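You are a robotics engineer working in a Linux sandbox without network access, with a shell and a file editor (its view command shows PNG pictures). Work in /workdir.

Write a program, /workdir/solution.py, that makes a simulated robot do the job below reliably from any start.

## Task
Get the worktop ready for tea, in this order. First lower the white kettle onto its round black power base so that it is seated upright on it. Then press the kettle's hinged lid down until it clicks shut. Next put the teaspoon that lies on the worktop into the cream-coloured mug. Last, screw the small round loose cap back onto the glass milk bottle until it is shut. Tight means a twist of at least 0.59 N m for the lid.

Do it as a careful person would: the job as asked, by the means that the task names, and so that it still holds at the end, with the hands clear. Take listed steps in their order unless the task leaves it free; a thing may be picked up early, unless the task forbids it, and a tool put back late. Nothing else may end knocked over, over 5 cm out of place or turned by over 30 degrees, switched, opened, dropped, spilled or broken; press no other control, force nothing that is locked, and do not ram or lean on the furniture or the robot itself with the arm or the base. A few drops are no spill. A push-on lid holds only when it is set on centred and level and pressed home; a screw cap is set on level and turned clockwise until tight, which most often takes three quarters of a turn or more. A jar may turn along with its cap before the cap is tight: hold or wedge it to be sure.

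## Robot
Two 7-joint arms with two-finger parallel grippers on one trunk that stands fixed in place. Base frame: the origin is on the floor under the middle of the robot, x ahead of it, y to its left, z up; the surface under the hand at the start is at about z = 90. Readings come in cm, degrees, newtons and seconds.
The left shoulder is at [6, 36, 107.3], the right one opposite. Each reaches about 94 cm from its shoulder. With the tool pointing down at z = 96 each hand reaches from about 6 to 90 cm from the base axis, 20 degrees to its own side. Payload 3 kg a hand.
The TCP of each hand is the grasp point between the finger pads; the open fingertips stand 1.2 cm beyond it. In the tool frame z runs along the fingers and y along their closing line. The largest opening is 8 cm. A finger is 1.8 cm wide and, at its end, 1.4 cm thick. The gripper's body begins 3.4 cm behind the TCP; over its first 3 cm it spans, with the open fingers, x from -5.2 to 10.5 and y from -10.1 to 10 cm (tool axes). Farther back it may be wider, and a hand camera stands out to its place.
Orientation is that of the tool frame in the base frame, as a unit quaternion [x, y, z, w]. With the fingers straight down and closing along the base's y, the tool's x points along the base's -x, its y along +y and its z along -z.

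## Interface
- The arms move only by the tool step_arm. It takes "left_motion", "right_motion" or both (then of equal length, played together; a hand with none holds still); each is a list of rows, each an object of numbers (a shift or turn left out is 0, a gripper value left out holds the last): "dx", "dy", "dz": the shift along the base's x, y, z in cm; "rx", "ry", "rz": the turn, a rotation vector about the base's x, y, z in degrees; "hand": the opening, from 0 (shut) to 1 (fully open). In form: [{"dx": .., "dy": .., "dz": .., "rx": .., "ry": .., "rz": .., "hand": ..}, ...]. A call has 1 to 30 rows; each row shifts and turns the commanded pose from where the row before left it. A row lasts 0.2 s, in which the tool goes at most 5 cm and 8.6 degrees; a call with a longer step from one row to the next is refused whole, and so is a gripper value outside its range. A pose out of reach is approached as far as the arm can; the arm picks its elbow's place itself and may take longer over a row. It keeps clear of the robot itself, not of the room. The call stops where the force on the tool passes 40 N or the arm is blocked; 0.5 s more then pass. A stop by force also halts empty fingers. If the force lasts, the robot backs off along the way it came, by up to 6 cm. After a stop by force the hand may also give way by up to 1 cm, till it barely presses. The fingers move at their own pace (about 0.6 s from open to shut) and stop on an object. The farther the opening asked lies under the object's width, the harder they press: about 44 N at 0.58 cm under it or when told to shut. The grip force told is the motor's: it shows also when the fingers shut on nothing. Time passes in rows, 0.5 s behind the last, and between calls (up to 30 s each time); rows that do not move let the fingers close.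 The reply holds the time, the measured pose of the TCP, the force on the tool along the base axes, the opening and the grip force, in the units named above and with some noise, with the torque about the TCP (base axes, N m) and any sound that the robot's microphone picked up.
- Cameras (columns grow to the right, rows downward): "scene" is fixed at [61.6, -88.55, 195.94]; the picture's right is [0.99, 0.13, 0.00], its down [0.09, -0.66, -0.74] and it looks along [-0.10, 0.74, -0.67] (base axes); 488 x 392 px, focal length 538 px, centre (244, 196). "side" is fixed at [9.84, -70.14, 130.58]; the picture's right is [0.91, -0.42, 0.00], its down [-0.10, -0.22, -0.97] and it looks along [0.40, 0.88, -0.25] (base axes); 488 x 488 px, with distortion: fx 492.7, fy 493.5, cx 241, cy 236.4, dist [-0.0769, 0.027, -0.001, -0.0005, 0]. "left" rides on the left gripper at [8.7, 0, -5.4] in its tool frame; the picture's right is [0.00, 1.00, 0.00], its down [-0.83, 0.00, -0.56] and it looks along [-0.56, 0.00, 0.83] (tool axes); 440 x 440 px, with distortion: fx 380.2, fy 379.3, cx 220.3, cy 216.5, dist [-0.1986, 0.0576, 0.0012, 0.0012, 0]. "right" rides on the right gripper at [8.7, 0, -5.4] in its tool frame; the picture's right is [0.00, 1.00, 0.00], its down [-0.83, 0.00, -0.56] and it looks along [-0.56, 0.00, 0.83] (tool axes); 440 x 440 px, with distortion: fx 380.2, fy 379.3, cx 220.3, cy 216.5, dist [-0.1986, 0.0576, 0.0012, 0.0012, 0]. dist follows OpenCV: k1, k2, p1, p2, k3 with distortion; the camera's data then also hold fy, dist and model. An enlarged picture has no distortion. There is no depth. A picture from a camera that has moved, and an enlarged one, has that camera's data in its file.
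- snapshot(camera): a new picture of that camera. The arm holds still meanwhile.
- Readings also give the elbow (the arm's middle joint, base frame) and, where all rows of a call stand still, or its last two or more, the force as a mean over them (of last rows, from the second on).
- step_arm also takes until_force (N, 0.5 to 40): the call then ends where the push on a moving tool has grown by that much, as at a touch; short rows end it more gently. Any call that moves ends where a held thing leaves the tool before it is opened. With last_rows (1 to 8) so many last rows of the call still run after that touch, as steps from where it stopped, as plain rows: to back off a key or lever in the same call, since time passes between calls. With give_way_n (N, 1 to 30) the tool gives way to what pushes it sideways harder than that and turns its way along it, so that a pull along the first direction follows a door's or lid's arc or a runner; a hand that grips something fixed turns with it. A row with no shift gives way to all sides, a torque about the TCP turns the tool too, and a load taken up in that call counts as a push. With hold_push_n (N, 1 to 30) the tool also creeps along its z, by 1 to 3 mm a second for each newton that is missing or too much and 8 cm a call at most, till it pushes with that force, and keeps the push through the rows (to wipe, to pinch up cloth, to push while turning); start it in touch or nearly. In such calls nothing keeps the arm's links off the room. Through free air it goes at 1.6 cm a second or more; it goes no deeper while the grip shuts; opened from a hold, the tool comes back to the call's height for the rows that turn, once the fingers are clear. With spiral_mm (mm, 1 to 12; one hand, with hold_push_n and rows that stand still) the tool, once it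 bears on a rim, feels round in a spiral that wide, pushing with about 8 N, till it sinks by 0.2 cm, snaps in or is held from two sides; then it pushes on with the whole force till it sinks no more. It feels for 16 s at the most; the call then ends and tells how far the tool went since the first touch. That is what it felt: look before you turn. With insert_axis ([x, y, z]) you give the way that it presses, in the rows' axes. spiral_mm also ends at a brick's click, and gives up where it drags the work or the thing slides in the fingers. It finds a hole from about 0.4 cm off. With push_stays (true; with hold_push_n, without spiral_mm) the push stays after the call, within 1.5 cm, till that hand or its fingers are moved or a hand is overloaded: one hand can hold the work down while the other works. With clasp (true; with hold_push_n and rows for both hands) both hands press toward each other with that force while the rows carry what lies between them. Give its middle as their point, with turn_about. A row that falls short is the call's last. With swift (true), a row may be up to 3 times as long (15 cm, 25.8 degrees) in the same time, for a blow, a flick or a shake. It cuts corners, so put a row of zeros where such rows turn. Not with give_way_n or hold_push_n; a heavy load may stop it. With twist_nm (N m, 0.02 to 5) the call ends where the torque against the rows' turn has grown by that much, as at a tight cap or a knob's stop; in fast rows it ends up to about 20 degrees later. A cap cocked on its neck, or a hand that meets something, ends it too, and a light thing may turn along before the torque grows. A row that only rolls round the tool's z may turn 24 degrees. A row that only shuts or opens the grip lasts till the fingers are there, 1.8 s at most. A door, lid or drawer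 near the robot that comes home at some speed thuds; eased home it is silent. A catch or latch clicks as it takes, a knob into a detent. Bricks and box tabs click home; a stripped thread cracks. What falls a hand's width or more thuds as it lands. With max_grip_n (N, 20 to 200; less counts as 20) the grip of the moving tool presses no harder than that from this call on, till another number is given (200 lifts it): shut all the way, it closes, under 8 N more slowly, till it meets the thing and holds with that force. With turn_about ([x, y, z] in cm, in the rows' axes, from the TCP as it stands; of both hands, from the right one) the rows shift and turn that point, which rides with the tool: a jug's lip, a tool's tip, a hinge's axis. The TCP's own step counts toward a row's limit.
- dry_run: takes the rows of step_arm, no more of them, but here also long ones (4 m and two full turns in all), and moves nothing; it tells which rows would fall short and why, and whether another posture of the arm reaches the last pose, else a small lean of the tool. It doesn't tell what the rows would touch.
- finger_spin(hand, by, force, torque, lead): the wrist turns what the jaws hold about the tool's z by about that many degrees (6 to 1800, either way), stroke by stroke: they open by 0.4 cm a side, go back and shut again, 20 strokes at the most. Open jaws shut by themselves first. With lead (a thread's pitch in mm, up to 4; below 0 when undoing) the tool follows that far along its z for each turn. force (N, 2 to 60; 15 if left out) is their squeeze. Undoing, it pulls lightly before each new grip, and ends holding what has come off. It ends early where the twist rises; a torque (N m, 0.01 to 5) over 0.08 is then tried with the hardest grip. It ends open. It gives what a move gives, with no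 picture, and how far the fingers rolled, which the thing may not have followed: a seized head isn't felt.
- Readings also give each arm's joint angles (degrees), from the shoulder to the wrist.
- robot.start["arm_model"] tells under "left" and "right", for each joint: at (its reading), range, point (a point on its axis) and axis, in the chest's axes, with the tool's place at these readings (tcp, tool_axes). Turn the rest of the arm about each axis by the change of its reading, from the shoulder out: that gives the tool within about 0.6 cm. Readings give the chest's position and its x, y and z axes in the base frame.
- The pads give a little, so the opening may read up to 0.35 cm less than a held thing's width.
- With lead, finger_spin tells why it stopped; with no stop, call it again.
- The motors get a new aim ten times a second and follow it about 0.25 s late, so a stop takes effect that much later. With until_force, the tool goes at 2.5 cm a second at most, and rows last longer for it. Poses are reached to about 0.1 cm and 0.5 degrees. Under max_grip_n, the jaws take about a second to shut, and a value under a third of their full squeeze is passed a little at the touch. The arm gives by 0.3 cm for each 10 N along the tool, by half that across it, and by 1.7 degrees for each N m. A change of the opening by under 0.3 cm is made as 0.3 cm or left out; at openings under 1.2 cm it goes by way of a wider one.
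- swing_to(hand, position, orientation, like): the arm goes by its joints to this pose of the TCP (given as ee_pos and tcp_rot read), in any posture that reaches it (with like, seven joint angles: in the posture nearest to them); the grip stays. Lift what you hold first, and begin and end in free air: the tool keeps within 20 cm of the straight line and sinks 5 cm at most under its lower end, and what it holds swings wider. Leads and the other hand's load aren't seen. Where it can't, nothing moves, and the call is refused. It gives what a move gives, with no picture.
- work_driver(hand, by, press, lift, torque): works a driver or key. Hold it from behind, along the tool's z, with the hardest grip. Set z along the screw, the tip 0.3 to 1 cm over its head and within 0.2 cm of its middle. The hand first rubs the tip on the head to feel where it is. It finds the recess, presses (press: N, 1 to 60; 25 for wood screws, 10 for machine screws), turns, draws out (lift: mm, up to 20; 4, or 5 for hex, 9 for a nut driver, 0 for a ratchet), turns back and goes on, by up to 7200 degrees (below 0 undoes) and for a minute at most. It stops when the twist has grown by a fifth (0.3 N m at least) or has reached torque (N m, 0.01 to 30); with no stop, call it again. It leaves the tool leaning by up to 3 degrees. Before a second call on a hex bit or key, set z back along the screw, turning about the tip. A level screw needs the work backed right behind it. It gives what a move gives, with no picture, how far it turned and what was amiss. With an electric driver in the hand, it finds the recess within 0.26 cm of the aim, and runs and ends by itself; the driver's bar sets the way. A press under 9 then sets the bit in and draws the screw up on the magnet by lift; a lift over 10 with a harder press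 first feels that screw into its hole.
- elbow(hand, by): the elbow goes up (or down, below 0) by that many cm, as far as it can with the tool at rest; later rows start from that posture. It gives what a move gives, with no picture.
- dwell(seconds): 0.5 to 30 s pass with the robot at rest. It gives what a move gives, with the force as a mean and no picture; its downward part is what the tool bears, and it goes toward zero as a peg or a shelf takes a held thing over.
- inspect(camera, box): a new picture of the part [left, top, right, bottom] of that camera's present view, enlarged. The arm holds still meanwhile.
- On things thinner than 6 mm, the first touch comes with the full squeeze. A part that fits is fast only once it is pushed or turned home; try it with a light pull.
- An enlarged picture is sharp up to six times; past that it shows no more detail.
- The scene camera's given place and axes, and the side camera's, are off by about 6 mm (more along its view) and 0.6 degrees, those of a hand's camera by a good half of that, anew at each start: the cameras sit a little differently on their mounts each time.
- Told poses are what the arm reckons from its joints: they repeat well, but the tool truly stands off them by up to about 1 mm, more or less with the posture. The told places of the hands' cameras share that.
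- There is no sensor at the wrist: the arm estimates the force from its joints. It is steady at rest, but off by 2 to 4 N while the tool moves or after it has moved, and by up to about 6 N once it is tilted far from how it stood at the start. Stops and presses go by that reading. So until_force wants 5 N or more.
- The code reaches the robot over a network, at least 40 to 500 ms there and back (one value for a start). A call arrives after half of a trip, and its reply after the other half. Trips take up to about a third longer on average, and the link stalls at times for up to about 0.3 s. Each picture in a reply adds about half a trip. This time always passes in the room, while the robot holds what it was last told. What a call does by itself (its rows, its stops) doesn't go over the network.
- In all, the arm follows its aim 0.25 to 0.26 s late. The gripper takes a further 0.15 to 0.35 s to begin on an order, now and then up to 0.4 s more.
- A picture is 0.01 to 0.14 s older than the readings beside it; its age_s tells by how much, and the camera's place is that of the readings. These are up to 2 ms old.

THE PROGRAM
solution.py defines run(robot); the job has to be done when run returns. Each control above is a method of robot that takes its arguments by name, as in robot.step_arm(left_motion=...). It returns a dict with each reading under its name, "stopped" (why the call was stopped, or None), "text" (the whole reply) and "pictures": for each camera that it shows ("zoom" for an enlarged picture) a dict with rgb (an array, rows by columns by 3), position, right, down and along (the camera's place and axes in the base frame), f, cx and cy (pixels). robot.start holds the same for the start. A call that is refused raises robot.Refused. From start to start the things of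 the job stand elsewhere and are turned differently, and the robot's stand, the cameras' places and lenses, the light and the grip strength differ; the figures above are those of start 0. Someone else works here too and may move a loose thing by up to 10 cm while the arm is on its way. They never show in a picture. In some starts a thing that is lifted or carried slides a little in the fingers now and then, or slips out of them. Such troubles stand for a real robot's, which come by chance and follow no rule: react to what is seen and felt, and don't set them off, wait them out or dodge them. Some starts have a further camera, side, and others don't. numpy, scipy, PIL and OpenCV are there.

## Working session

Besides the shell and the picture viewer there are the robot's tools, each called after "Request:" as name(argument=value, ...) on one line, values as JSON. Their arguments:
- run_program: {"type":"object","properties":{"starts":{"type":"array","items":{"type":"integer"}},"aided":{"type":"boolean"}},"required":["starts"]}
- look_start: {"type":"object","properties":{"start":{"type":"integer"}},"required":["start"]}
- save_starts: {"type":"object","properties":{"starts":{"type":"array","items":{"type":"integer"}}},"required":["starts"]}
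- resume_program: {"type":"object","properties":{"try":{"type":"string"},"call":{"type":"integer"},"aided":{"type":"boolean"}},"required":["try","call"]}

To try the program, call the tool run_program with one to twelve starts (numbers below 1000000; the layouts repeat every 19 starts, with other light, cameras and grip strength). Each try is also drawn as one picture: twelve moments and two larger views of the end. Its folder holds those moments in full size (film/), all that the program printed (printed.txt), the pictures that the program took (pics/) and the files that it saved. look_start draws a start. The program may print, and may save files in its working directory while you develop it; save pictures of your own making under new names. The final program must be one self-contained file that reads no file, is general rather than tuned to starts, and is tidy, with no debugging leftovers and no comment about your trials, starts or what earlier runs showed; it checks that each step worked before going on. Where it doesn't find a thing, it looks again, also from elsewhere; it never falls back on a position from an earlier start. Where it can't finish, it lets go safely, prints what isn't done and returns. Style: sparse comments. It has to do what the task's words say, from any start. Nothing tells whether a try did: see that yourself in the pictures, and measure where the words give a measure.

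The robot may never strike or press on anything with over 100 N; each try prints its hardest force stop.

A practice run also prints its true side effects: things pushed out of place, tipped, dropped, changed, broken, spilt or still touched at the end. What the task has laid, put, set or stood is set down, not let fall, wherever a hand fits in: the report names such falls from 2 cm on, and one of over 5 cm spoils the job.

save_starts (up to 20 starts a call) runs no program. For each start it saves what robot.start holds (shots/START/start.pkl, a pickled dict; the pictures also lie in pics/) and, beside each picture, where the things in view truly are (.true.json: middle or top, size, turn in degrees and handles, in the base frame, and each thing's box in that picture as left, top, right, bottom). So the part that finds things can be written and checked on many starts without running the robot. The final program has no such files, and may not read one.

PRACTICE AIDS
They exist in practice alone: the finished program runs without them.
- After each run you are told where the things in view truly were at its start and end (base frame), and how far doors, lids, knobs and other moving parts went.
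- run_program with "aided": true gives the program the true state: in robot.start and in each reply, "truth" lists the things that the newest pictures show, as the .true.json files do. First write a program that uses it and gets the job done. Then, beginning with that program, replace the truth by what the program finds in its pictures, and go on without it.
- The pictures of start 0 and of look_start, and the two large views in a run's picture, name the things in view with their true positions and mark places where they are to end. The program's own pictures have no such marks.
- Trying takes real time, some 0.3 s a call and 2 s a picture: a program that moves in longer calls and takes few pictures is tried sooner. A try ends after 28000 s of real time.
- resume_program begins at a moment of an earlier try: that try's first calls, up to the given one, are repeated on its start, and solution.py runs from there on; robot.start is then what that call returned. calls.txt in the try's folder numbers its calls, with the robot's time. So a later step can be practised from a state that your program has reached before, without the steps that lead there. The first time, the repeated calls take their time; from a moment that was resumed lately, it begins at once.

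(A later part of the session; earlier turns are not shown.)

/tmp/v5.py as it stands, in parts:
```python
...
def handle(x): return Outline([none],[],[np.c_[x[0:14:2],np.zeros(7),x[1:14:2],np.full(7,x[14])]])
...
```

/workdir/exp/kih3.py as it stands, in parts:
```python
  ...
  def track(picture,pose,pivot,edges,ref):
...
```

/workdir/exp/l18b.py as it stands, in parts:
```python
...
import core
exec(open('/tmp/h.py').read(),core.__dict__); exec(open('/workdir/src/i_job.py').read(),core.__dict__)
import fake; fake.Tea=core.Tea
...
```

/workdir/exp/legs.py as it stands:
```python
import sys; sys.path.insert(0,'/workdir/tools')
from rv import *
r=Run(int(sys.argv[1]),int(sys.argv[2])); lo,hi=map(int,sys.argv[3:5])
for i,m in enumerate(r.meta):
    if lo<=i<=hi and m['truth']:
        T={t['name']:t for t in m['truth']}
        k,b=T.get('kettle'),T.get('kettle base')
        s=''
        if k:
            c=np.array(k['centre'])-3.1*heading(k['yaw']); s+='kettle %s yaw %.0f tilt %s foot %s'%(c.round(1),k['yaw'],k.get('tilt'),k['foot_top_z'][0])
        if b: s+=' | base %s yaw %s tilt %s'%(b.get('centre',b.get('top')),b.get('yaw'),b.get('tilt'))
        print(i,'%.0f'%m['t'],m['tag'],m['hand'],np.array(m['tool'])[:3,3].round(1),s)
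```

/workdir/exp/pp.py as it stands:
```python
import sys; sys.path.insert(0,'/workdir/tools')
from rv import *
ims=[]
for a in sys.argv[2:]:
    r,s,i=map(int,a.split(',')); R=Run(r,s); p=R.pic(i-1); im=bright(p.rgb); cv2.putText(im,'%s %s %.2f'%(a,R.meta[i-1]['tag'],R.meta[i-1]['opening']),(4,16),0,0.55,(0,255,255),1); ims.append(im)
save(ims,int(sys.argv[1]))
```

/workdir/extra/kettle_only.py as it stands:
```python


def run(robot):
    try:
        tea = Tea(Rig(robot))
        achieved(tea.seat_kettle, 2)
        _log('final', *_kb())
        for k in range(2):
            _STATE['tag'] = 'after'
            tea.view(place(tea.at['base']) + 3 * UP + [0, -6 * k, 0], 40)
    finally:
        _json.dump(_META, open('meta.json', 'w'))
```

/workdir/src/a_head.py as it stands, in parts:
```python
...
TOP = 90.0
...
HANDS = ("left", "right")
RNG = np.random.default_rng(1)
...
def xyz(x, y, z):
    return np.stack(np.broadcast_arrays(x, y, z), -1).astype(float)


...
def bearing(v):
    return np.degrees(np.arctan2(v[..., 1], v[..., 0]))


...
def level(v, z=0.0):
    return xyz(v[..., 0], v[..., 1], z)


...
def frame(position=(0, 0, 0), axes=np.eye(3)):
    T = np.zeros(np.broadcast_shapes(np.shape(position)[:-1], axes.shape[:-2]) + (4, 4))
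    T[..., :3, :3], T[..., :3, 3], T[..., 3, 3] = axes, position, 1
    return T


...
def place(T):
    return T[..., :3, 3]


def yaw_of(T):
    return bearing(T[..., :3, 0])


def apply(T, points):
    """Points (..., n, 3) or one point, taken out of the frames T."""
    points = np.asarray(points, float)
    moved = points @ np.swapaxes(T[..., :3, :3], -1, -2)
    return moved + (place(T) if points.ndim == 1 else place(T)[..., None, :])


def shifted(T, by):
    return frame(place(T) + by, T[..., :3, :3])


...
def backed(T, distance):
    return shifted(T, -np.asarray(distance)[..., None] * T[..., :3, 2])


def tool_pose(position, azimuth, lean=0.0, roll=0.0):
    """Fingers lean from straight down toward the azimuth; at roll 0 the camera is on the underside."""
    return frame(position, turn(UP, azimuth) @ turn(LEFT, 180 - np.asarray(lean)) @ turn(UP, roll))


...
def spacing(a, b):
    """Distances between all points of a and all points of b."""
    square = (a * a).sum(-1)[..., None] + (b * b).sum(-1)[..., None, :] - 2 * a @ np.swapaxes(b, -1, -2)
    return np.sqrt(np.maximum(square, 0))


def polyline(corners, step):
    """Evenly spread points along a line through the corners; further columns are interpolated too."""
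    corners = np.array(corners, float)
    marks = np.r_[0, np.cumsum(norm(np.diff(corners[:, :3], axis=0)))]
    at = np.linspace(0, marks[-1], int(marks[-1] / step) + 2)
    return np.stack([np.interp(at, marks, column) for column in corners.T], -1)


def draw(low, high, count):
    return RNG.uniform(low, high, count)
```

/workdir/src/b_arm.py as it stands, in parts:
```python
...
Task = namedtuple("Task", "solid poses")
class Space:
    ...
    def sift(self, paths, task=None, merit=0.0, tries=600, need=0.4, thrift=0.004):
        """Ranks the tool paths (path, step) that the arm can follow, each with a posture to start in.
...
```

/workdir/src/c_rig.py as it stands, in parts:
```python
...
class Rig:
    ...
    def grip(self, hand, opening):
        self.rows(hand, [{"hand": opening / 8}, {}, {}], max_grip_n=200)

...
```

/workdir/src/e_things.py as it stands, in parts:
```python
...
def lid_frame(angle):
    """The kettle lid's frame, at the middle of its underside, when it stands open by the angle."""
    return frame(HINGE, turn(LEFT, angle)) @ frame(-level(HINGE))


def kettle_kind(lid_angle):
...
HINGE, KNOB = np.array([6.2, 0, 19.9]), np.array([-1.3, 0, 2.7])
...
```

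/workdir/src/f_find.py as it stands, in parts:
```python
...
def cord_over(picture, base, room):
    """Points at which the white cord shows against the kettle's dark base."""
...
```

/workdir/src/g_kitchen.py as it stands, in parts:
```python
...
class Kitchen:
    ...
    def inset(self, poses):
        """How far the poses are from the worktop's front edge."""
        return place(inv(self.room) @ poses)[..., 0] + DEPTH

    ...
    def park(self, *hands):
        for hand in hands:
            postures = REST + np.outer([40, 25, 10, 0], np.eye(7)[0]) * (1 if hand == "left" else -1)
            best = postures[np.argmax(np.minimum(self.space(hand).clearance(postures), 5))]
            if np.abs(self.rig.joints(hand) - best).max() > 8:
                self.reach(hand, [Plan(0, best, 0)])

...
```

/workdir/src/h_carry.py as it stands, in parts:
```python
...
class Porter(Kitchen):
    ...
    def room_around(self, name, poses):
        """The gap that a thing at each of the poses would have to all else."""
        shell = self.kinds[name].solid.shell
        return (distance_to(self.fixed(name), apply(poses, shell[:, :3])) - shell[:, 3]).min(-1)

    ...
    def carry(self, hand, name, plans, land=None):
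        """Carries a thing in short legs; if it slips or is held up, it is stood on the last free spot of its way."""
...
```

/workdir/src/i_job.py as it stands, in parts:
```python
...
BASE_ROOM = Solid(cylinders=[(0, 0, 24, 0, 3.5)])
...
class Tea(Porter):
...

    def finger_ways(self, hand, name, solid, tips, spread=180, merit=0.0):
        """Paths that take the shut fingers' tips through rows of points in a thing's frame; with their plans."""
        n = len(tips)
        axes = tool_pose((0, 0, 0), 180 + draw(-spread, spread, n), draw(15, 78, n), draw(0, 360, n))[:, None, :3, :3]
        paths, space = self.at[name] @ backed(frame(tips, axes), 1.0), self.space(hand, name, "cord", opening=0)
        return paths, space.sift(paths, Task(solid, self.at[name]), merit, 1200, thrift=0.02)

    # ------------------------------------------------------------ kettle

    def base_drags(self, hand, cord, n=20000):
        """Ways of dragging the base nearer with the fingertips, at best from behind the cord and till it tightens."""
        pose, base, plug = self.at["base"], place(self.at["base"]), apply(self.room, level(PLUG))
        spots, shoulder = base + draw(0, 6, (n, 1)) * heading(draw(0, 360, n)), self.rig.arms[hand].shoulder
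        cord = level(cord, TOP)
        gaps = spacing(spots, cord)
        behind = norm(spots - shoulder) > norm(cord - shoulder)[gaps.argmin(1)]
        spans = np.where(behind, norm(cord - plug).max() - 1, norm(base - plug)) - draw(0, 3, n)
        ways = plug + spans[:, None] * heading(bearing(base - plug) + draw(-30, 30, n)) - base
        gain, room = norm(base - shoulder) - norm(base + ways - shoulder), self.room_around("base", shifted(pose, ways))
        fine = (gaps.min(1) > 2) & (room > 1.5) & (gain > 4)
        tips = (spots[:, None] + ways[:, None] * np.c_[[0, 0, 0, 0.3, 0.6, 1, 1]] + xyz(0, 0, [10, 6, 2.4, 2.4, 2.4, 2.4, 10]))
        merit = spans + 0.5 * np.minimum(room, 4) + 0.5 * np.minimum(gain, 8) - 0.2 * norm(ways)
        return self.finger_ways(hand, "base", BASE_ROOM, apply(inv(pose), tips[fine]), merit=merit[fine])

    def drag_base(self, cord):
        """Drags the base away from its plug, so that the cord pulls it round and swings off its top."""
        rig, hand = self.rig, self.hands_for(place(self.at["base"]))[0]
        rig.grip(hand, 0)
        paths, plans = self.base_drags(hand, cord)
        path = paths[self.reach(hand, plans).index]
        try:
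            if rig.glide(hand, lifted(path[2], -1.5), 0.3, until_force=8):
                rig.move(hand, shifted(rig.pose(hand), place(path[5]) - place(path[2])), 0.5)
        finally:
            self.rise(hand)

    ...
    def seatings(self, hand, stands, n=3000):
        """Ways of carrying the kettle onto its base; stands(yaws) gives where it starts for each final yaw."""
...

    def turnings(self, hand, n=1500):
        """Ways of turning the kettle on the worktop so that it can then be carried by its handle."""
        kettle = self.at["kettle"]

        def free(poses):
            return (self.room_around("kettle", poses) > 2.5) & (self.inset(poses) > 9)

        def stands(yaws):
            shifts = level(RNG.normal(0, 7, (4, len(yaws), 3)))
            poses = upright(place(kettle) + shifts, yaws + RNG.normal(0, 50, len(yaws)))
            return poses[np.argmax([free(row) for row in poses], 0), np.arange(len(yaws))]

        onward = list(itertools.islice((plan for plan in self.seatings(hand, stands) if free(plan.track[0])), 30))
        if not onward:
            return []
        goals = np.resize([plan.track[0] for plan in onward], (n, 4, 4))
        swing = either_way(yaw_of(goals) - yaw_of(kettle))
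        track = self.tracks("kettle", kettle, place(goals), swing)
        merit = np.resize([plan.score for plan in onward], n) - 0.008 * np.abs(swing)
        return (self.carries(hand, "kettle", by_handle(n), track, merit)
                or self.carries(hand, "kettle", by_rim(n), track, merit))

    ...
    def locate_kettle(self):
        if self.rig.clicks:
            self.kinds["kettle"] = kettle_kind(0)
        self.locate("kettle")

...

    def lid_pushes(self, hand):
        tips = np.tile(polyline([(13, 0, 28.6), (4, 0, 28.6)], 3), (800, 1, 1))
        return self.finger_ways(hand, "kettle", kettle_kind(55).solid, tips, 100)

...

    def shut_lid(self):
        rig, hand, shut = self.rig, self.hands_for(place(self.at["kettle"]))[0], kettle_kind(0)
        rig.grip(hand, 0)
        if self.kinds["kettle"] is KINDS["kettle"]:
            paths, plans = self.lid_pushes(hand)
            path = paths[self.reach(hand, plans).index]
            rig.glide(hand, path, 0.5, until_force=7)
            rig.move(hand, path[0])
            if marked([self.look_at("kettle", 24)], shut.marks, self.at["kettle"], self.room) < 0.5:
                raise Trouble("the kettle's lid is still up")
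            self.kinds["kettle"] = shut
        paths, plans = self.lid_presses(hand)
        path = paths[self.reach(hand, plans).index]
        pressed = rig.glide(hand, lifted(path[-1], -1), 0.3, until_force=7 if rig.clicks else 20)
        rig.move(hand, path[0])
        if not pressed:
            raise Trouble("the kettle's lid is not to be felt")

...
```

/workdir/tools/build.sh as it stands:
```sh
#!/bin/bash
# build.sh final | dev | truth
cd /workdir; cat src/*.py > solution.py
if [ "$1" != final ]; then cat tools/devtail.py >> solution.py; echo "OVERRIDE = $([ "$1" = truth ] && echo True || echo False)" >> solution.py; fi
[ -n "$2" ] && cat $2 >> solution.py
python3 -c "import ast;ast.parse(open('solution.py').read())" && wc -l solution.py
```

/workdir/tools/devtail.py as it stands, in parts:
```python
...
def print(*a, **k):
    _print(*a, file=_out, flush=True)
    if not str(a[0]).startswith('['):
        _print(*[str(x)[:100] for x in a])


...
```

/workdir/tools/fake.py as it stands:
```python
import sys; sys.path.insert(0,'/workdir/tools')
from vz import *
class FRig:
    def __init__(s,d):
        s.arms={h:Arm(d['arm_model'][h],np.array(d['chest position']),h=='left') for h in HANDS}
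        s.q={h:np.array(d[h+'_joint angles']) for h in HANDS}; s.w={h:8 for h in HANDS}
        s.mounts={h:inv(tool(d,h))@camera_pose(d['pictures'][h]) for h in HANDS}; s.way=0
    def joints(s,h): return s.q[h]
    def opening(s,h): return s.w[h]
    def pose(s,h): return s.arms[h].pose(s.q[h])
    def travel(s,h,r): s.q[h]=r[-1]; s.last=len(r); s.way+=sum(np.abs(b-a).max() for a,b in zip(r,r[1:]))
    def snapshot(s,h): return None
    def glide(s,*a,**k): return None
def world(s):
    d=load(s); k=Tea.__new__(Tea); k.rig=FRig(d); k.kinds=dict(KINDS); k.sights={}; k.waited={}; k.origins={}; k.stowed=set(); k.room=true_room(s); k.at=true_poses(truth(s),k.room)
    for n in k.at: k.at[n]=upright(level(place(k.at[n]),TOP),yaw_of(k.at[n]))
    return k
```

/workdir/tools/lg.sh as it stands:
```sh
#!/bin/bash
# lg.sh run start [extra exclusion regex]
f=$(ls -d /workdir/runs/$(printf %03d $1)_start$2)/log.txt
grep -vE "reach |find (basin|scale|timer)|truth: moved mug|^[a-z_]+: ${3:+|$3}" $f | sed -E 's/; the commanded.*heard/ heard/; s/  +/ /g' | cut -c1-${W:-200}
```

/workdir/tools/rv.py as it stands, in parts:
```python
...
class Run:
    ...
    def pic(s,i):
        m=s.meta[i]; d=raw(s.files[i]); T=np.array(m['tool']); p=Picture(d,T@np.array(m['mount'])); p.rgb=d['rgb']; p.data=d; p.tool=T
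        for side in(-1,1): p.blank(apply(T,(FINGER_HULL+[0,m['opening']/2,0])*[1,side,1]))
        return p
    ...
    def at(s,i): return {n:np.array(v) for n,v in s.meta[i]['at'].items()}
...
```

View /workdir/viz/a.png

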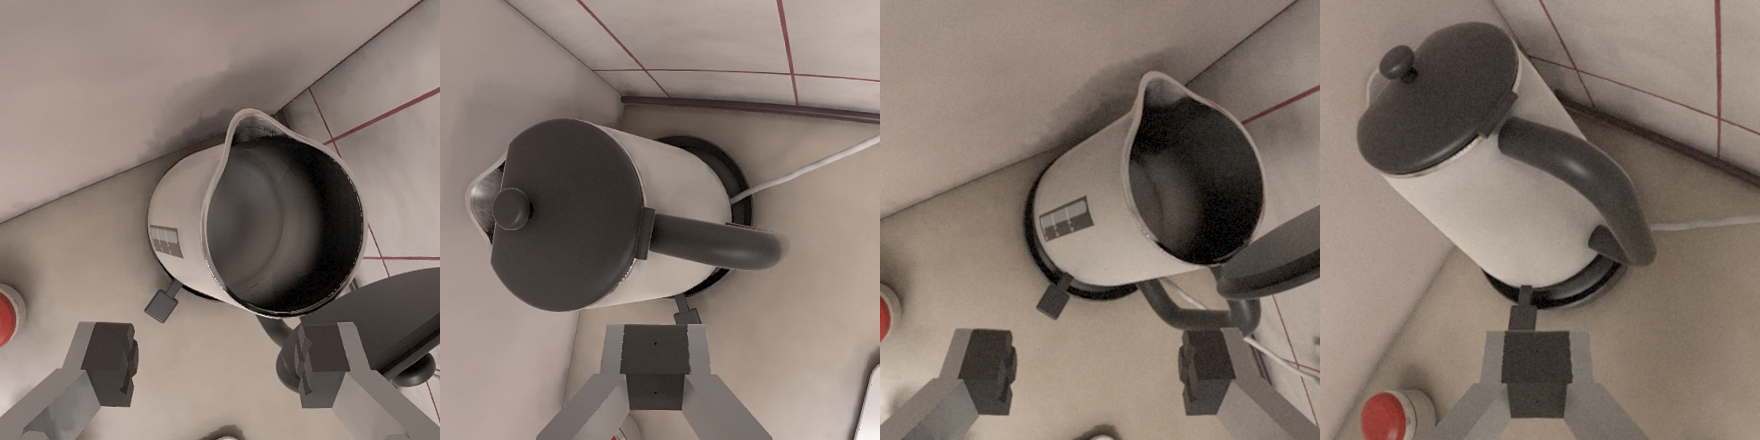

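```bash
cd /workdir && python3 - <<'EOF'
p='src/i_job.py'; s=open(p).read()
s=s.replace('''    def turnings(self, hand, n=1500):
        """Ways of turning the kettle on the worktop so that it can then be carried by its handle."""
        kettle = self.at["kettle"]

        def free(poses):
            return (self.room_around("kettle", poses) > 2.5) & (self.inset(poses) > 9)

        def stands(yaws):
            shifts = level(RNG.normal(0, 7, (4, len(yaws), 3)))
''','''    def turnings(self, hand, aside=0.0, n=1500):
        """Ways of standing the kettle ready to be carried by its handle, so far aside from the arm's way to the base."""
        kettle = self.at["kettle"]
        lane = level(np.linspace(self.rig.arms[hand].shoulder, place(self.at["base"])), TOP)

        def free(poses):
            return ((self.room_around("kettle", poses) > 2.5) & (self.inset(poses) > 9)
                    & (spacing(place(poses).reshape(-1, 3), lane).min(1) > aside))

        def stands(yaws):
            shifts = level(RNG.normal(0, 7 + 0.3 * aside, (4 + int(aside), len(yaws), 3)))
''')
s=s.replace('''        rig.grip(hand, 0)
        paths, plans = self.base_drags(hand, cord)
''','''        paths, plans = self.base_drags(hand, cord)
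        if not plans:
            self.carry(hand, "kettle", self.turnings(hand, 19))
            self.locate_kettle()
            paths, plans = self.base_drags(hand, cord)
        rig.grip(hand, 0)
''')
open(p,'w').write(s)
EOF
cat > exp/drag.py <<'EOF'
import sys; sys.path.insert(0,'/workdir/tools')
from fake import *
from rv import Run
R=Run(37,18)
for rep in range(4):
    k=world(18); i=8; k.at=R.at(9); k.room=R.room; k.park(*HANDS)
    cord=cord_over(R.pic(i),k.at['base'],k.room); t=time.time()
    p=k.turnings('left',19); print(len(p),time.time()-t)
    if not p: continue
    print(place(p[0].track[-1]),yaw_of(p[0].track[[0,-1]]),p[0].score,p[0].grasp.opening,(place(p[0].track[1:-2])[:,2]-90).round()); k.at['kettle']=p[0].track[-1]
    for sh in ((0,0,0),(-5,-3,0)):
        k.at['base']=shifted(R.at(9)['base'],sh); t=time.time()
        paths,plans=k.base_drags('left',cord+sh); print(sh,len(paths),len(plans),time.time()-t)
        for p in plans[:1]:
            P=paths[p.index]; print('  ',place(P[2])-place(k.at['base']),place(P[5])-place(P[2]),P[2][:3,2],round(p.score,1))
    k.at['base']=shifted(R.at(9)['base'],(-11,-4,0)); print('seat',len(k.seatings('left',lambda _:k.at['kettle'])))
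EOF
python3 exp/drag.py
```

```text
12 21.009633779525757
[48.58 22.96 90.  ] [-90.71 175.42] -23.35860851335601 4.6 [ 1.  1. 11. 11. 11. 11. 11. 11.  1.  1.  1.  1.]
(0, 0, 0) 1710 6 0.4623126983642578
   [-3.8  -0.35  3.32] [-5.48 -3.71  0.  ] [ 0.38  0.09 -0.92] 32.4
(-5, -3, 0) 1409 68 0.5324702262878418
   [-5.19 -2.14  3.36] [-6.36 -6.49  0.  ] [ 0.08  0.27 -0.96] 35.2
seat 353
1 19.838346242904663
[51.94 22.4  90.  ] [-90.71 -27.55] -29.640990687083857 4.6 [ 4. 11. 11. 11. 11. 11. 11. 11. 11. 11.  4.  4.]
(0, 0, 0) 1598 8 0.452878475189209
   [-4.79 -3.06  3.3 ] [-7.77 -5.63  0.  ] [ 0.44 -0.04 -0.9 ] 33.4
(-5, -3, 0) 1461 34 0.4813244342803955
   [ 3.02 -0.86  3.26] [-4.82  0.92  0.  ] [ 0.5   0.13 -0.86] 35.2
seat 55
552 24.797863483428955
[50.62 22.91 90.  ] [-90.71 150.19] -12.46534972187202 4.0 [1. 1. 1. 1. 1. 1. 1. 1. 1. 1. 1. 1.]
(0, 0, 0) 1714 4 0.4516298770904541
   [-4.83 -0.75  3.33] [-8.26 -6.99  0.  ] [ 0.27  0.23 -0.93] 31.5
(-5, -3, 0) 1369 28 0.5143184661865234
   [1.22 0.82 3.34] [-7.58 -1.97  0.  ] [ 0.33  0.11 -0.94] 35.5
seat 174
482 26.03703784942627
[51.61 22.57 90.  ] [-90.71 -24.27] -8.78955014639712 4.0 [1. 1. 1. 1. 1. 1. 1. 1. 1. 1. 1. 1.]
(0, 0, 0) 1651 15 0.5172784328460693
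   [-4.55 -0.49  3.29] [-7.28 -5.77  0.  ] [ 0.43  0.15 -0.89] 32.7
(-5, -3, 0) 1482 28 0.6086227893829346
   [-2.62 -4.81  3.36] [-4.32 -3.89  0.  ] [ 0.23  0.15 -0.96] 34.6
seat 82
```

```bash
cd /workdir && python3 - <<'EOF'
p='src/i_job.py'; s=open(p).read()
old=s[s.index('    def finger_ways('):s.index('    # ------------------------------------------------------------ kettle')]
s=s.replace(old,'''    def finger_ways(self, hand, name, solid, tips, azimuths, merit=0.0, steepest=15, flattest=78):
        """Paths that take the shut fingers' tips through rows of points at a thing; with their plans."""
        axes = tool_pose((0, 0, 0), azimuths, draw(steepest, flattest, len(tips)), draw(0, 360, len(tips)))
        paths, space = backed(frame(tips, axes[:, None, :3, :3]), 1.0), self.space(hand, name, opening=0)
        return paths, space.sift(paths, Task(solid, self.at[name]), merit, 2000, thrift=0.02)

'''.replace(", steepest=15, flattest=78","").replace("draw(steepest, flattest,","draw(15, 78,"))
s=s.replace('''        return self.finger_ways(hand, "base", BASE_ROOM, apply(inv(pose), tips[fine]), merit=merit[fine])''',
'''        azimuths = bearing(base - shoulder) + draw(-50, 50, fine.sum())
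        return self.finger_ways(hand, "base", BASE_ROOM, tips[fine], azimuths, merit[fine])''')
old=s[s.index('    def lid_pushes('):s.index('    def shut_lid(')]
s=s.replace(old,'''    def lid_pushes(self, hand, n=800):
        kettle = self.at["kettle"]
        tips = np.tile(apply(kettle, polyline([(13, 0, 28.6), (4, 0, 28.6)], 3)), (n, 1, 1))
        return self.finger_ways(hand, "kettle", kettle_kind(55).solid, tips, yaw_of(kettle) + draw(80, 280, n))

    def lid_presses(self, hand, n=1500):
        """Presses on the knob or, where that is out of reach, on the lid beside it."""
        spots = xyz(draw(-3, 2.5, n), RNG.choice([-3.6, 3.6], n), 20.4)
        spots[::3] = apply(lid_frame(0), KNOB)
        tips, merit = apply(self.at["kettle"], spots[:, None] + xyz(0, 0, [5, 2.5, 0])), spots[:, 2] - 0.3 * spots[:, 0]
        return self.finger_ways(hand, "kettle", kettle_kind(0).solid, tips, draw(0, 360, n), merit)

''')
open(p,'w').write(s)
EOF
python3 exp/drag.py | grep -v '^  '; tools/build.sh dev extra/kettle_only.py
```

```text
12 26.865166664123535
[48.58 22.96 90.  ] [-90.71 175.42] -23.35860851335601 4.6 [ 1.  1. 11. 11. 11. 11. 11. 11.  1.  1.  1.  1.]
(0, 0, 0) 1710 70 0.7977163791656494
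(-5, -3, 0) 1383 204 1.0372734069824219
seat 404
9 24.49675703048706
[52.92 23.48 90.  ] [-90.71 164.62] -29.560488937585802 4.6 [ 1. 11. 11. 11. 11. 11. 11. 11. 11.  1.  1.  1.]
(0, 0, 0) 1618 65 0.8173501491546631
(-5, -3, 0) 1437 180 1.135629653930664
seat 283
6 23.52822756767273
[52.94 20.2  90.  ] [-90.71 161.37] -20.515374180600382 4.6 [ 1. 11. 11. 11. 11. 11.  1.  1.  1.  1.  1.  1.]
(0, 0, 0) 1709 102 0.8067722320556641
(-5, -3, 0) 1373 209 1.0348396301269531
seat 337
0 19.044508457183838
2199 solution.py
```

Request:
run_program(starts=[18,37], aided=true)

```text
start 18: the program ran to its end; ended at 542 s after 277 calls; force stops 0; side effects: kettle tipped; kettle base was pushed out of place; kettle was dropped, not set down; kettle was let fall 14 cm into its place; picture: runs/039_start18/film.png
truly, at the start (base frame, cm): kettle middle [49.7, 35.3, 99.8], turned -90.0 degrees; kettle base top [95.4, 52.1, 91.7], turned 37.0 degrees; kettle lid middle [49.8, 33.2, 115.6], turned to 81.8 degrees (shut 0.0, open 82.0); teaspoon middle [72.3, 2.1, 90.7], turned 45.0 degrees; mug middle [64.9, 36.1, 94.7], turned 97.0 degrees; glass milk bottle middle [45.1, 8.0, 99.4], turned 86.0 degrees; lid middle [55.0, -12.0, 90.6], turned -90.0 degrees; kettle switch middle [40.1, 32.9, 92.2], turned to 0.0 degrees (shut 0.0, open 14.0)
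truly, at the end (base frame, cm): kettle middle [91.8, 28.3, 95.8], turned -108.0 degrees; kettle base top [91.5, 46.7, 91.7], turned 29.0 degrees; kettle lid middle [102.2, 28.2, 95.7], turned to 0.0 degrees (shut 0.0, open 82.0); teaspoon middle [72.3, 2.1, 90.7], turned 45.0 degrees; mug middle [64.9, 36.1, 94.7], turned 97.0 degrees; glass milk bottle middle [45.1, 8.0, 99.4], turned 86.0 degrees; kettle switch middle [83.9, 24.8, 104.9], turned to -0.0 degrees (shut 0.0, open 14.0); dial middle [69.0, 53.0, 94.8], turned to 0.0 degrees (shut 0.0, open 355.0); kitchen timer middle [69.0, 53.0, 91.7], turned -75.0 degrees; kettle base cord middle [99.5, 40.9, 95.2]; kettle base middle [91.5, 46.7, 91.1], turned 49.0 degrees; tea box middle [100.0, 37.0, 154.9], turned -87.0 degrees; kettle base plug middle [108.8, 26.0, 107.0], turned -90.0 degrees; kitchen scale middle [75.5, 19.9, 90.9], turned -90.0 degrees; salt shaker middle [100.0, 24.0, 155.4], turned -90.0 degrees
truly, parts that move: kettle lid turns from 0 (shut) to 82 (open) degrees: 81.8 at the start, 0 to 82 on the way, 0 at the end; kettle switch turns from 0 (shut) to 14 (open) degrees: 0 at the start, 0 to 0 on the way, -0 at the end; dial turns from 0 (shut) to 355 (open) degrees: 0 at the start, 0 to 0 on the way, 0 at the end; kitchen scale tare button slides from 0 (shut) to 2 (open) mm: -0 at the start, -0 to -0 on the way, -0 at the end
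seat_kettle: the base's recess is not to be felt
seat_kettle: the base's recess is not to be felt

start 37: the program ran to its end; ended at 358 s after 179 calls; force stops 0; side effects: kettle base was pushed out of place; kettle base cord was pushed out of place; picture: runs/039_start37/film.png
truly, at the start (base frame, cm): kettle middle [49.7, 35.3, 99.8], turned -90.0 degrees; kettle base top [95.4, 52.1, 91.7], turned 37.0 degrees; kettle lid middle [49.8, 33.2, 115.6], turned to 81.8 degrees (shut 0.0, open 82.0); teaspoon middle [72.3, 2.1, 90.7], turned 45.0 degrees; mug middle [64.9, 36.1, 94.7], turned 97.0 degrees; glass milk bottle middle [45.1, 8.0, 99.4], turned 86.0 degrees
truly, at the end (base frame, cm): kettle middle [86.2, 47.5, 101.8], turned -92.0 degrees; kettle lid middle [85.3, 44.4, 117.4], turned to 82.0 degrees (shut 0.0, open 82.0); teaspoon middle [72.3, 2.1, 90.7], turned 45.0 degrees; mug middle [64.9, 36.1, 94.7], turned 97.0 degrees; glass milk bottle middle [45.1, 8.0, 99.4], turned 86.0 degrees; tea box middle [100.0, 37.0, 154.9], turned -87.0 degrees; dial middle [69.0, 53.0, 94.8], turned to 0.0 degrees (shut 0.0, open 355.0)
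truly, parts that move: kettle lid turns from 0 (shut) to 82 (open) degrees: 81.8 at the start, 81.8 to 82 on the way, 82 at the end; kettle switch turns from 0 (shut) to 14 (open) degrees: 0 at the start, 0 to 0 on the way, 0 at the end; dial turns from 0 (shut) to 355 (open) degrees: 0 at the start, 0 to 0 on the way, 0 at the end; kitchen scale tare button slides from 0 (shut) to 2 (open) mm: -0 at the start, -0 to -0 on the way, -0 at the end; left crockery cupboard door turns from 0 (shut) to 108 (open) degrees: 0 at the start, 0 to 0 on the way, 0 at the end
seat_kettle: there is no way to carry the kettle
```

```bash
cd /workdir && for s in 18 37; do W=400 tools/lg.sh 39 $s 'reach|find|confirm|surveyed|room' | cut -c1-420; done; grep -o 'kettle base middle[^;]*' -r runs/035_start13/ | head -3
```

```text
[ 3.6 #4 p2] ===== seat_kettle
[ 53.0 #31 p9] cord 60 nearest 1.0 | kettle [49.7 38.4 90. ] t 0 base [95.4 52.1 90. ] yaw 57.0 t 0
[ 56.5 #32 p9] grip left 0.0 36.9 [ 89.46 49.84 107.79]
[ 70.0 #37 p9] step_arm stopped: stopped in row 15 (left hand): the force on the tool changed by as much as was asked heard: None
[ 70.0 #37 p9] glide [89.98 50.28 93.11] z-axis [ 0.28 0.03 -0.96] [2.5, 1.4, -0.1]
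[ 73.5 #38 p9] glide [85.49 45.93 93.16] z-axis [ 0.29 0.04 -0.96] [3.6, 1.2, 0.7]
[ 77.4 #39 p9] glide [ 85.42 45.93 101.02] z-axis [ 0.29 0.04 -0.96] [1.5, 1.1, 0.0]
[ 82.9 #43 p10] cord 59 nearest 0.2 | kettle [49.7 38.4 90. ] t 0 base [92.1 49.8 90. ] yaw 64.0 t 0
[ 85.7 #44 p10] grip left 0.0 37.0 [ 87.32 48.66 106.21]
[ 95.0 #47 p10] step_arm stopped: stopped in row 15 (left hand): the force on the tool changed by as much as was asked heard: None
[ 95.0 #47 p10] glide [87.77 47.75 93.35] z-axis [ 0.3 -0.24 -0.93] [1.8, 2.1, 0.4]
[ 98.7 #48 p10] glide [83.4 42.83 93.29] z-axis [ 0.3 -0.24 -0.93] [2.4, 1.3, 0.1]
[102.5 #49 p10] glide [ 83.43 42.88 100.89] z-axis [ 0.3 -0.24 -0.93] [1.6, -0.3, -1.7]
[105.3 #52 p11] cord 69 nearest 0.0 | kettle [49.7 38.4 90. ] t 0 base [91.6 49.4 90. ] yaw 65.0 t 0
[108.2 #53 p11] grip left 0.0 37.0 [ 85.77 46.42 108.17]
[117.1 #56 p11] step_arm stopped: stopped in row 14 (left hand): the force on the tool changed by as much as was asked heard: None
[117.1 #56 p11] glide [87.54 49.2 93.36] z-axis [ 0.3 -0.23 -0.93] [2.2, 1.1, 1.6]
[120.5 #57 p11] glide [83.02 44.86 93.4 ] z-axis [ 0.3 -0.23 -0.93] [4.6, 2.3, 1.8]
[124.3 #58 p11] glide [ 82.97 44.84 100.8 ] z-axis [ 0.3 -0.23 -0.93] [2.1, 0.8, -1.5]
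[127.2 #61 p12] cord 70 nearest 0.8 | kettle [49.7 38.4 90. ] t 0 base [89.4 47.5 90. ] yaw 68.0 t 0
[127.2 #61 p12] carry kettle left from [50.03 38.46 90. ] yaw [-90. -85.] to [89.54 47.81 91.7 ] entry [-4.4 -7.7] lifts [11 11 11 11 11 11 11 11 11 11 4 4] open 4.6
[159.8 #73 p14] grip left 2.47 47.9 [ 49.71 29.81 107.93]
[202.7 #104 p24] set_down left 0.55 [1.3, 0.9, -6.0] [-0.14, -0.49, 0.25] 2.43 | kettle [84.78 39.88 92.1 ] t 1 base [89.4 47.5 90. ] yaw 68.0 t 0
[216.5 #110 p25] set_down left 0.62 [1.0, 1.8, -3.9] [-0.69, -0.29, 0.03] 2.43 | kettle [89.28 47.68 92.2 ] t 0 base [93.5 49.8 90. ] yaw 40.0 t 0
[222.5 #112 p25] set_down left 0.64 [0.9, 0.3, -4.7] [-0.42, -0.44, 0.1] 2.43 | kettle [86.28 47.18 92.3 ] t 0 base [93.5 49.8 90. ] yaw 40.0 t 0
[276.1 #145 p35] set_down left -0.00 [2.2, 1.5, -5.0] [-0.55, -0.28, 0.28] 2.43 | kettle [49.85 38.3 89.9 ] t 0 base [93.5 49.8 90. ] yaw 20.0 t None
[282.5 #148 p35] legs [11.2 w2.43 s0.86 d1.3 a4 t4] [11.0 w2.43 s0.85 d0.0 a0 t0] [11.0 w2.43 s0.83 d0.0 a0 t1] [10.9 w2.43 s0.82 d0.0 a0 t0] [11.0 w2.43 s0.78 d0.1 a0 t0] [11.0 w2.43 s0.78 d0.1 a0 t1] [8.5 w2.43 s0.78 d0.1 a0 t1] [3.6 w2.43 s0.81 d0.1 a0 t0] [3.7 w2.43 s0.80 d0.1 a0 t0] [2.6 w2.43 s0.83 d0.1 a0 t0] [3.6 w2.43 s0.81 d0.2 a1 t0] [3.7 w2.43 s0.80 d0.1 a1 t0] [8.5 w2.43 s0.77 d0.2 a0
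[282.5 #148 p35] TROUBLE the base's recess is not to be felt
[282.5 #148 p35] ===== seat_kettle
[335.9 #173 p42] cord 68 nearest 3.0 | kettle [49.8 38.4 90. ] t 0 base [93.5 49.8 90. ] yaw 40.0 t 0
[339.1 #174 p42] grip left 0.0 36.8 [ 87.74 38.01 110.99]
[353.7 #180 p42] step_arm stopped: stopped in row 14 (left hand): the force on the tool changed by as much as was asked heard: None
[353.7 #180 p42] glide [90.89 47.44 93.4 ] z-axis [ 0.37 -0.11 -0.92] [1.9, 1.7, 0.3]
[357.1 #181 p42] glide [87.4 42.1 93.3] z-axis [ 0.37 -0.11 -0.92] [1.6, 3.9, 0.4]
[361.0 #182 p42] glide [ 87.39 42.1 101.01] z-axis [ 0.37 -0.11 -0.92] [2.3, 1.5, -0.4]
[364.0 #185 p43] cord 67 nearest 3.5 | kettle [49.8 38.4 90. ] t 0 base [91.4 48.5 90. ] yaw 49.0 t 0
[367.1 #186 p43] grip left 0.0 36.4 [ 79.68 41.28 114.21]
[377.0 #189 p43] step_arm stopped: stopped in row 15 (left hand): the force on the tool changed by as much as was asked heard: None
[377.0 #189 p43] glide [86.37 48.1 93.23] z-axis [ 0.23 -0.15 -0.96] [3.1, 2.5, -0.6]
[380.4 #190 p43] glide [81.71 43.68 93.23] z-axis [ 0.23 -0.15 -0.96] [3.8, 2.1, -0.8]
[384.2 #191 p43] glide [ 81.72 43.65 100.88] z-axis [ 0.23 -0.15 -0.96] [1.9, 0.7, -1.1]
[387.6 #194 p44] cord 67 nearest 3.0 | kettle [49.8 38.4 90. ] t 0 base [88.6 46.4 90. ] yaw 56.0 t 0
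[390.8 #195 p44] grip left 0.0 35.6 [ 83.15 45.37 112.53]
[400.2 #198 p44] step_arm stopped: stopped in row 14 (left hand): the force on the tool changed by as much as was asked heard: None
[400.2 #198 p44] glide [88.68 47.26 93.44] z-axis [ 0.29 -0.21 -0.93] [1.9, -1.0, 1.5]
[404.4 #199 p44] glide [84.05 40.57 93.33] z-axis [ 0.28 -0.21 -0.93] [3.6, 1.7, -0.9]
[408.2 #200 p44] glide [ 83.99 40.57 100.89] z-axis [ 0.28 -0.21 -0.93] [2.9, 0.7, -2.0]
[411.2 #203 p45] cord 60 nearest 2.7 | kettle [49.8 38.4 90. ] t 0 base [87.5 44.4 90. ] yaw 62.0 t 0
[411.2 #203 p45] carry kettle left from [49.87 38.44 90. ] yaw [-90. -81.] to [87.38 44.61 91.7 ] entry [-4.2 -5.5] lifts [11 11 11 11 11 11 11 11 11 11 4 4] open 4.6
[446.7 #215 p47] grip left 2.45 47.8 [ 49.44 29.68 107.95]
[490.2 #246 p57] set_down left 0.58 [0.0, 1.3, -3.6] [-0.46, -0.1, 0.01] 2.36 | kettle [83.68 39.18 92.3 ] t 0 base [87.5 44.4 90. ] yaw 62.0 t 0
[503.3 #252 p58] set_down left 0.55 [2.3, 0.5, -5.5] [-0.59, -0.43, 0.19] 2.38 | kettle [87.53 44.39 91.4 ] t 3 base [89.3 45.7 90. ] yaw 50.0 t 0
[509.3 #254 p58] set_down left 0.68 [3.6, 1.2, -6.2] [-0.35, -0.59, 0.35] 2.36 | kettle [84.38 44.18 91.7 ] t 4 base [89.3 45.7 90. ] yaw 50.0 t 0
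[526.8 #268 p62] truth: kettle lid 81.8 -> 0.0
[526.8 #268 p62] step_arm stopped: stopped in row 5 (left hand): the held thing left the tool heard: click
[532.0 #270 p62] legs [11.1 w2.36 s0.85 d0.1 a3 t1] [11.3 w2.36 s0.85 d1.1 a6 t2] [11.0 w2.36 s0.87 d0.0 a0 t2] [11.1 w2.36 s0.86 d0.0 a0 t2] [11.0 w2.36 s0.88 d0.0 a0 t2] [11.0 w2.36 s0.87 d0.0 a0 t2] [7.4 w2.36 s0.84 d0.0 a0 t2] [3.7 w2.36 s0.84 d0.1 a0 t2] [3.7 w2.36 s0.83 d0.1 a0 t2] [2.2 w2.36 s0.83 d0.7 a4 t4] [3.7 w2.36 s0.82 d0.7 a4 t4] [3.7 w2.36 s0.84 d0.0 a0 t3] [7.4 w2.36 s0.81 d0.1 a0
[532.0 #270 p62] TROUBLE the base's recess is not to be felt
[532.0 #270 p62] final | kettle [92.76 31.25 83.9 ] t 96 base [91.5 46.7 90. ] yaw 49.0 t 0
[ 3.1 #4 p2] ===== seat_kettle
[ 43.5 #27 p9] cord 49 nearest 1.0 | kettle [49.7 38.4 90. ] t 0 base [95.4 52.1 90. ] yaw 57.0 t 0
[ 46.6 #28 p9] grip left 0.0 36.8 [ 87.53 48.89 118.48]
[ 64.9 #34 p9] step_arm stopped: stopped in row 15 (left hand): the force on the tool changed by as much as was asked heard: None
[ 64.9 #34 p9] glide [89.84 53.96 93.28] z-axis [ 0.3 0.06 -0.95] [-0.4, -0.1, -0.1]
[ 68.3 #35 p9] glide [85.57 48.57 93.37] z-axis [ 0.3 0.06 -0.95] [-0.1, 3.5, 5.0]
[ 72.0 #36 p9] glide [ 85.57 48.57 100.78] z-axis [ 0.3 0.06 -0.95] [0.6, 1.8, -0.2]
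[ 83.1 #43 p10] cord 59 nearest 0.0 | kettle [49.7 38.4 90. ] t 0 base [93.1 50.4 90. ] yaw 68.0 t 0
[ 86.3 #44 p10] grip left 0.0 36.5 [ 87.79 41.78 112.19]
[101.9 #51 p10] step_arm stopped: stopped in row 15 (left hand): the force on the tool changed by as much as was asked heard: None
[101.9 #51 p10] glide [89.39 48.77 93.35] z-axis [ 0.31 -0.09 -0.95] [0.4, 1.3, 2.5]
[105.4 #52 p10] glide [84.26 44.35 93.37] z-axis [ 0.31 -0.1 -0.95] [0.4, 1.7, 2.3]
[109.0 #53 p10] glide [ 84.2 44.35 100.9 ] z-axis [ 0.3 -0.1 -0.95] [0.3, 1.7, 2.6]
[114.4 #58 p11] cord 37 nearest 0.2 | kettle [49.7 38.4 90. ] t 0 base [90.3 48.1 90. ] yaw 69.0 t 0
[117.1 #59 p11] grip left 0.0 37.3 [ 89.68 49.4 107.63]
[131.1 #64 p11] step_arm stopped: stopped in row 16 (left hand): the force on the tool changed by as much as was asked heard: None
[131.1 #64 p11] glide [89.29 53.15 93.24] z-axis [ 0.27 0.19 -0.94] [-0.3, 0.8, 1.4]
[135.0 #65 p11] glide [81.7 53.59 93.46] z-axis [ 0.28 0.18 -0.94] [7.1, -5.5, 7.1]
[138.6 #66 p11] glide [ 81.49 53.99 100.65] z-axis [ 0.28 0.18 -0.94] [1.7, 1.9, 1.4]
[142.8 #70 p12] cord 49 nearest 3.8 | kettle [49.7 38.4 90. ] t 0 base [89.6 51.7 90. ] yaw 120.0 t 0
[142.8 #70 p12] legs
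[142.8 #70 p12] TROUBLE there is no way to carry the kettle
[142.8 #70 p12] ===== seat_kettle
[213.3 #96 p19] cord 53 nearest 3.7 | kettle [49.7 38.4 90. ] t 0 base [89.6 51.7 90. ] yaw 120.0 t 0
[216.2 #97 p19] grip left 0.0 36.2 [ 86.13 47.01 108.36]
[224.8 #100 p19] step_arm stopped: stopped in row 15 (left hand): the force on the tool changed by as much as was asked heard: None
[224.8 #100 p19] glide [89.36 51.64 93.4 ] z-axis [ 0.36 -0.02 -0.93] [-0.5, 1.6, 1.6]
[227.9 #101 p19] glide [83.97 50.15 93.39] z-axis [ 0.36 -0.02 -0.93] [0.7, 1.7, 2.9]
[231.6 #102 p19] glide [ 83.94 50.2 100.85] z-axis [ 0.36 -0.02 -0.93] [-1.7, 0.8, 0.4]
[234.4 #105 p20] cord 50 nearest 4.1 | kettle [49.7 38.4 90. ] t 0 base [86.4 50.7 90. ] yaw 138.0 t 0
[234.4 #105 p20] carry kettle left from [49.67 38.24 90. ] yaw [-90. -94.] to [86.66 50.64 91.7 ] entry [8.1 2.5] lifts [1 1 8 8 8 8 8 8 8 8 8 8] open 4.6
[263.3 #116 p22] grip left 2.43 50.1 [ 49.45 29.81 107.94]
[314.4 #157 p35] set_down left 0.67 [-0.6, 2.4, -1.4] [-0.47, 0.18, -0.15] 2.41 | kettle [94.52 52.89 92.2 ] t 0 base [86.4 50.7 90. ] yaw 138.0 t 0
[327.3 #163 p36] set_down left 0.21 [-1.6, 0.8, -1.7] [0.07, -0.19, 0.05] 2.38 | kettle [86.66 50.7 91.5 ] t 3 base [85. 49. 90.] yaw 136.0 t 0
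[333.1 #165 p36] set_down left 0.57 [0.5, 0.4, -2.3] [-0.28, -0.05, 0.05] 2.38 | kettle [83.51 50.1 92. ] t 2 base [84.2 47.9 90. ] yaw 136.0 t 0
[339.1 #167 p36] set_down left 0.27 [-1.7, 2.2, -0.8] [-0.33, 0.05, -0.19] 2.38 | kettle [86.41 50.8 91.5 ] t 3 base [84.2 47.9 90. ] yaw 136.0 t 0
[345.8 #170 p36] legs [1.4 w2.41 s0.94 d0.3 a1 t2] [1.3 w2.41 s0.91 d0.4 a1 t1] [4.9 w2.41 s0.89 d0.3 a1 t1] [8.0 w2.41 s0.93 d0.4 a1 t1] [7.7 w2.41 s0.91 d0.0 a0 t0] [7.8 w2.41 s0.92 d0.0 a0 t1] [7.8 w2.41 s0.90 d0.1 a0 t1] [7.8 w2.41 s0.92 d0.0 a0 t0] [7.8 w2.41 s0.90 d0.0 a0 t1] [7.8 w2.41 s0.88 d0.0 a0 t1] [7.8 w2.41 s0.89 d0.0 a0 t1] [7.8 w2.41 s0.89 d0.0 a0 t0] [2.8 w2.39 s0.89 d0.0 a0 t1]
[349.9 #173 p37] final | kettle [86.31 50.6 90.9 ] t 5 base [84.2 47.9 90. ] yaw 136.0 t 0
```

```bash
cd /workdir && grep legs runs/039_start18/log.txt | tail -1 | cut -c330-; python3 exp/legs.py 39 18 46 62 | cut -c1-130; python3 exp/pp.py 4 39,18,48 39,18,49 39,18,50 39,18,57 39,18,58 39,18,60 39,18,61 39,18,62; grep -n 'step_arm\|snapshot' runs/039_start18/calls.txt | tail -12 | cut -c1-160
```

```text
s0.82 d0.7 a4 t4] [3.7 w2.36 s0.84 d0.0 a0 t3] [7.4 w2.36 s0.81 d0.1 a0 t3] [11.0 w2.36 s0.80 d0.1 a0 t3]
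46 442 confirm kettle left [ 46.   27.8 108. ] kettle [49.8 38.4 99.8] yaw -90 tilt 0 foot 90.0 | base [87.5, 44.4, 91.7] yaw 42.0
47 448  left [ 49.4  29.7 108. ] kettle [49.8 38.4 99.8] yaw -90 tilt 0 foot 90.0 | base [87.5, 44.4, 91.1] yaw 62.0 tilt 0
48 453 follow left [ 49.4  29.7 119. ] kettle [ 50.2  38.8 110.9] yaw -88 tilt 1 foot 100.8 | base [87.5, 44.4, 91.7] yaw 42.0 til
49 457 follow left [ 56.1  28.  118.9] kettle [ 55.   36.9 110.8] yaw -76 tilt 2 foot 100.6 | base [87.5, 44.4, 91.7] yaw 42.0 til
50 463 follow left [ 61.8  27.1 119. ] kettle [ 60.7  35.8 110.7] yaw -74 tilt 2 foot 100.3 | base [87.5, 44.4, 91.1] yaw 62.0 til
51 467 follow left [ 67.6  27.3 119. ] kettle [ 65.8  35.9 110.7] yaw -69 tilt 2 foot 100.5 | base [87.5, 44.4, 91.1] yaw 62.0 til
52 471 follow left [ 73.   28.1 119. ] kettle [ 71.2  36.7 110.6] yaw -69 tilt 2 foot 100.4 | base [87.5, 44.4, 91.1] yaw 62.0 til
53 475 follow left [ 77.7  29.  119. ] kettle [ 76.3  37.6 110.6] yaw -72 tilt 2 foot 100.4 | base [87.5, 44.4, 91.1] yaw 62.0 til
54 479 follow left [ 80.   29.5 115.4] kettle [ 79.3  38.1 107. ] yaw -76 tilt 2 foot 96.8 | base [87.5, 44.4, 91.1] yaw 62.0 tilt
55 483 follow left [ 82.1  30.  111.6] kettle [ 82.   38.7 103.3] yaw -80 tilt 2 foot 93.0 | base [87.5, 44.4, 91.1] yaw 62.0 tilt
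56 487 follow left [ 83.4  30.2 111.7] kettle [ 83.8  39.  103.3] yaw -83 tilt 2 foot 93.0 | base [87.5, 44.4, 91.1] yaw 62.0 tilt
57 499 follow left [ 87.7  35.8 110.6] kettle [ 87.6  44.4 102.1] yaw -83 tilt 4 foot 91.4 | base [89.2, 45.6, 91.1] yaw 51.0 tilt
58 513 follow left [ 83.3  30.2 111.6] kettle [ 83.2  39.  103.3] yaw -84 tilt 4 foot 92.7 | base [89.3, 45.7, 91.1] yaw 50.0 tilt
59 517 follow left [ 82.   29.4 111.6] kettle [ 81.4  38.  103.4] yaw -78 tilt 3 foot 93.0 | base [89.3, 45.7, 91.1] yaw 50.0 tilt
60 521 follow left [ 79.9  28.8 115.3] kettle [ 78.6  37.4 107. ] yaw -74 tilt 3 foot 96.6 | base [89.3, 45.7, 91.1] yaw 50.0 tilt
61 525 follow left [ 77.6  28.4 118.9] kettle [ 75.7  36.9 110.6] yaw -70 tilt 3 foot 100.3 | base [89.3, 45.7, 91.1] yaw 50.0 til
62 538 after left [ 78.6  42.  125.1] kettle [92.8 31.2 95.8] yaw -108 tilt 96 foot 83.9 | base [91.5, 46.7, 91.1] yaw 49.0 tilt 0
258:258 514.4 s step_arm
259:259 515.8 s step_arm
261:261 517.5 s snapshot
262:262 519.5 s step_arm
264:264 521.2 s snapshot
265:265 523.3 s step_arm
267:267 524.9 s snapshot
268:268 526.8 s step_arm
269:269 529.4 s step_arm
270:270 532.0 s step_arm
274:274 537.8 s snapshot
277:277 541.4 s snapshot
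```

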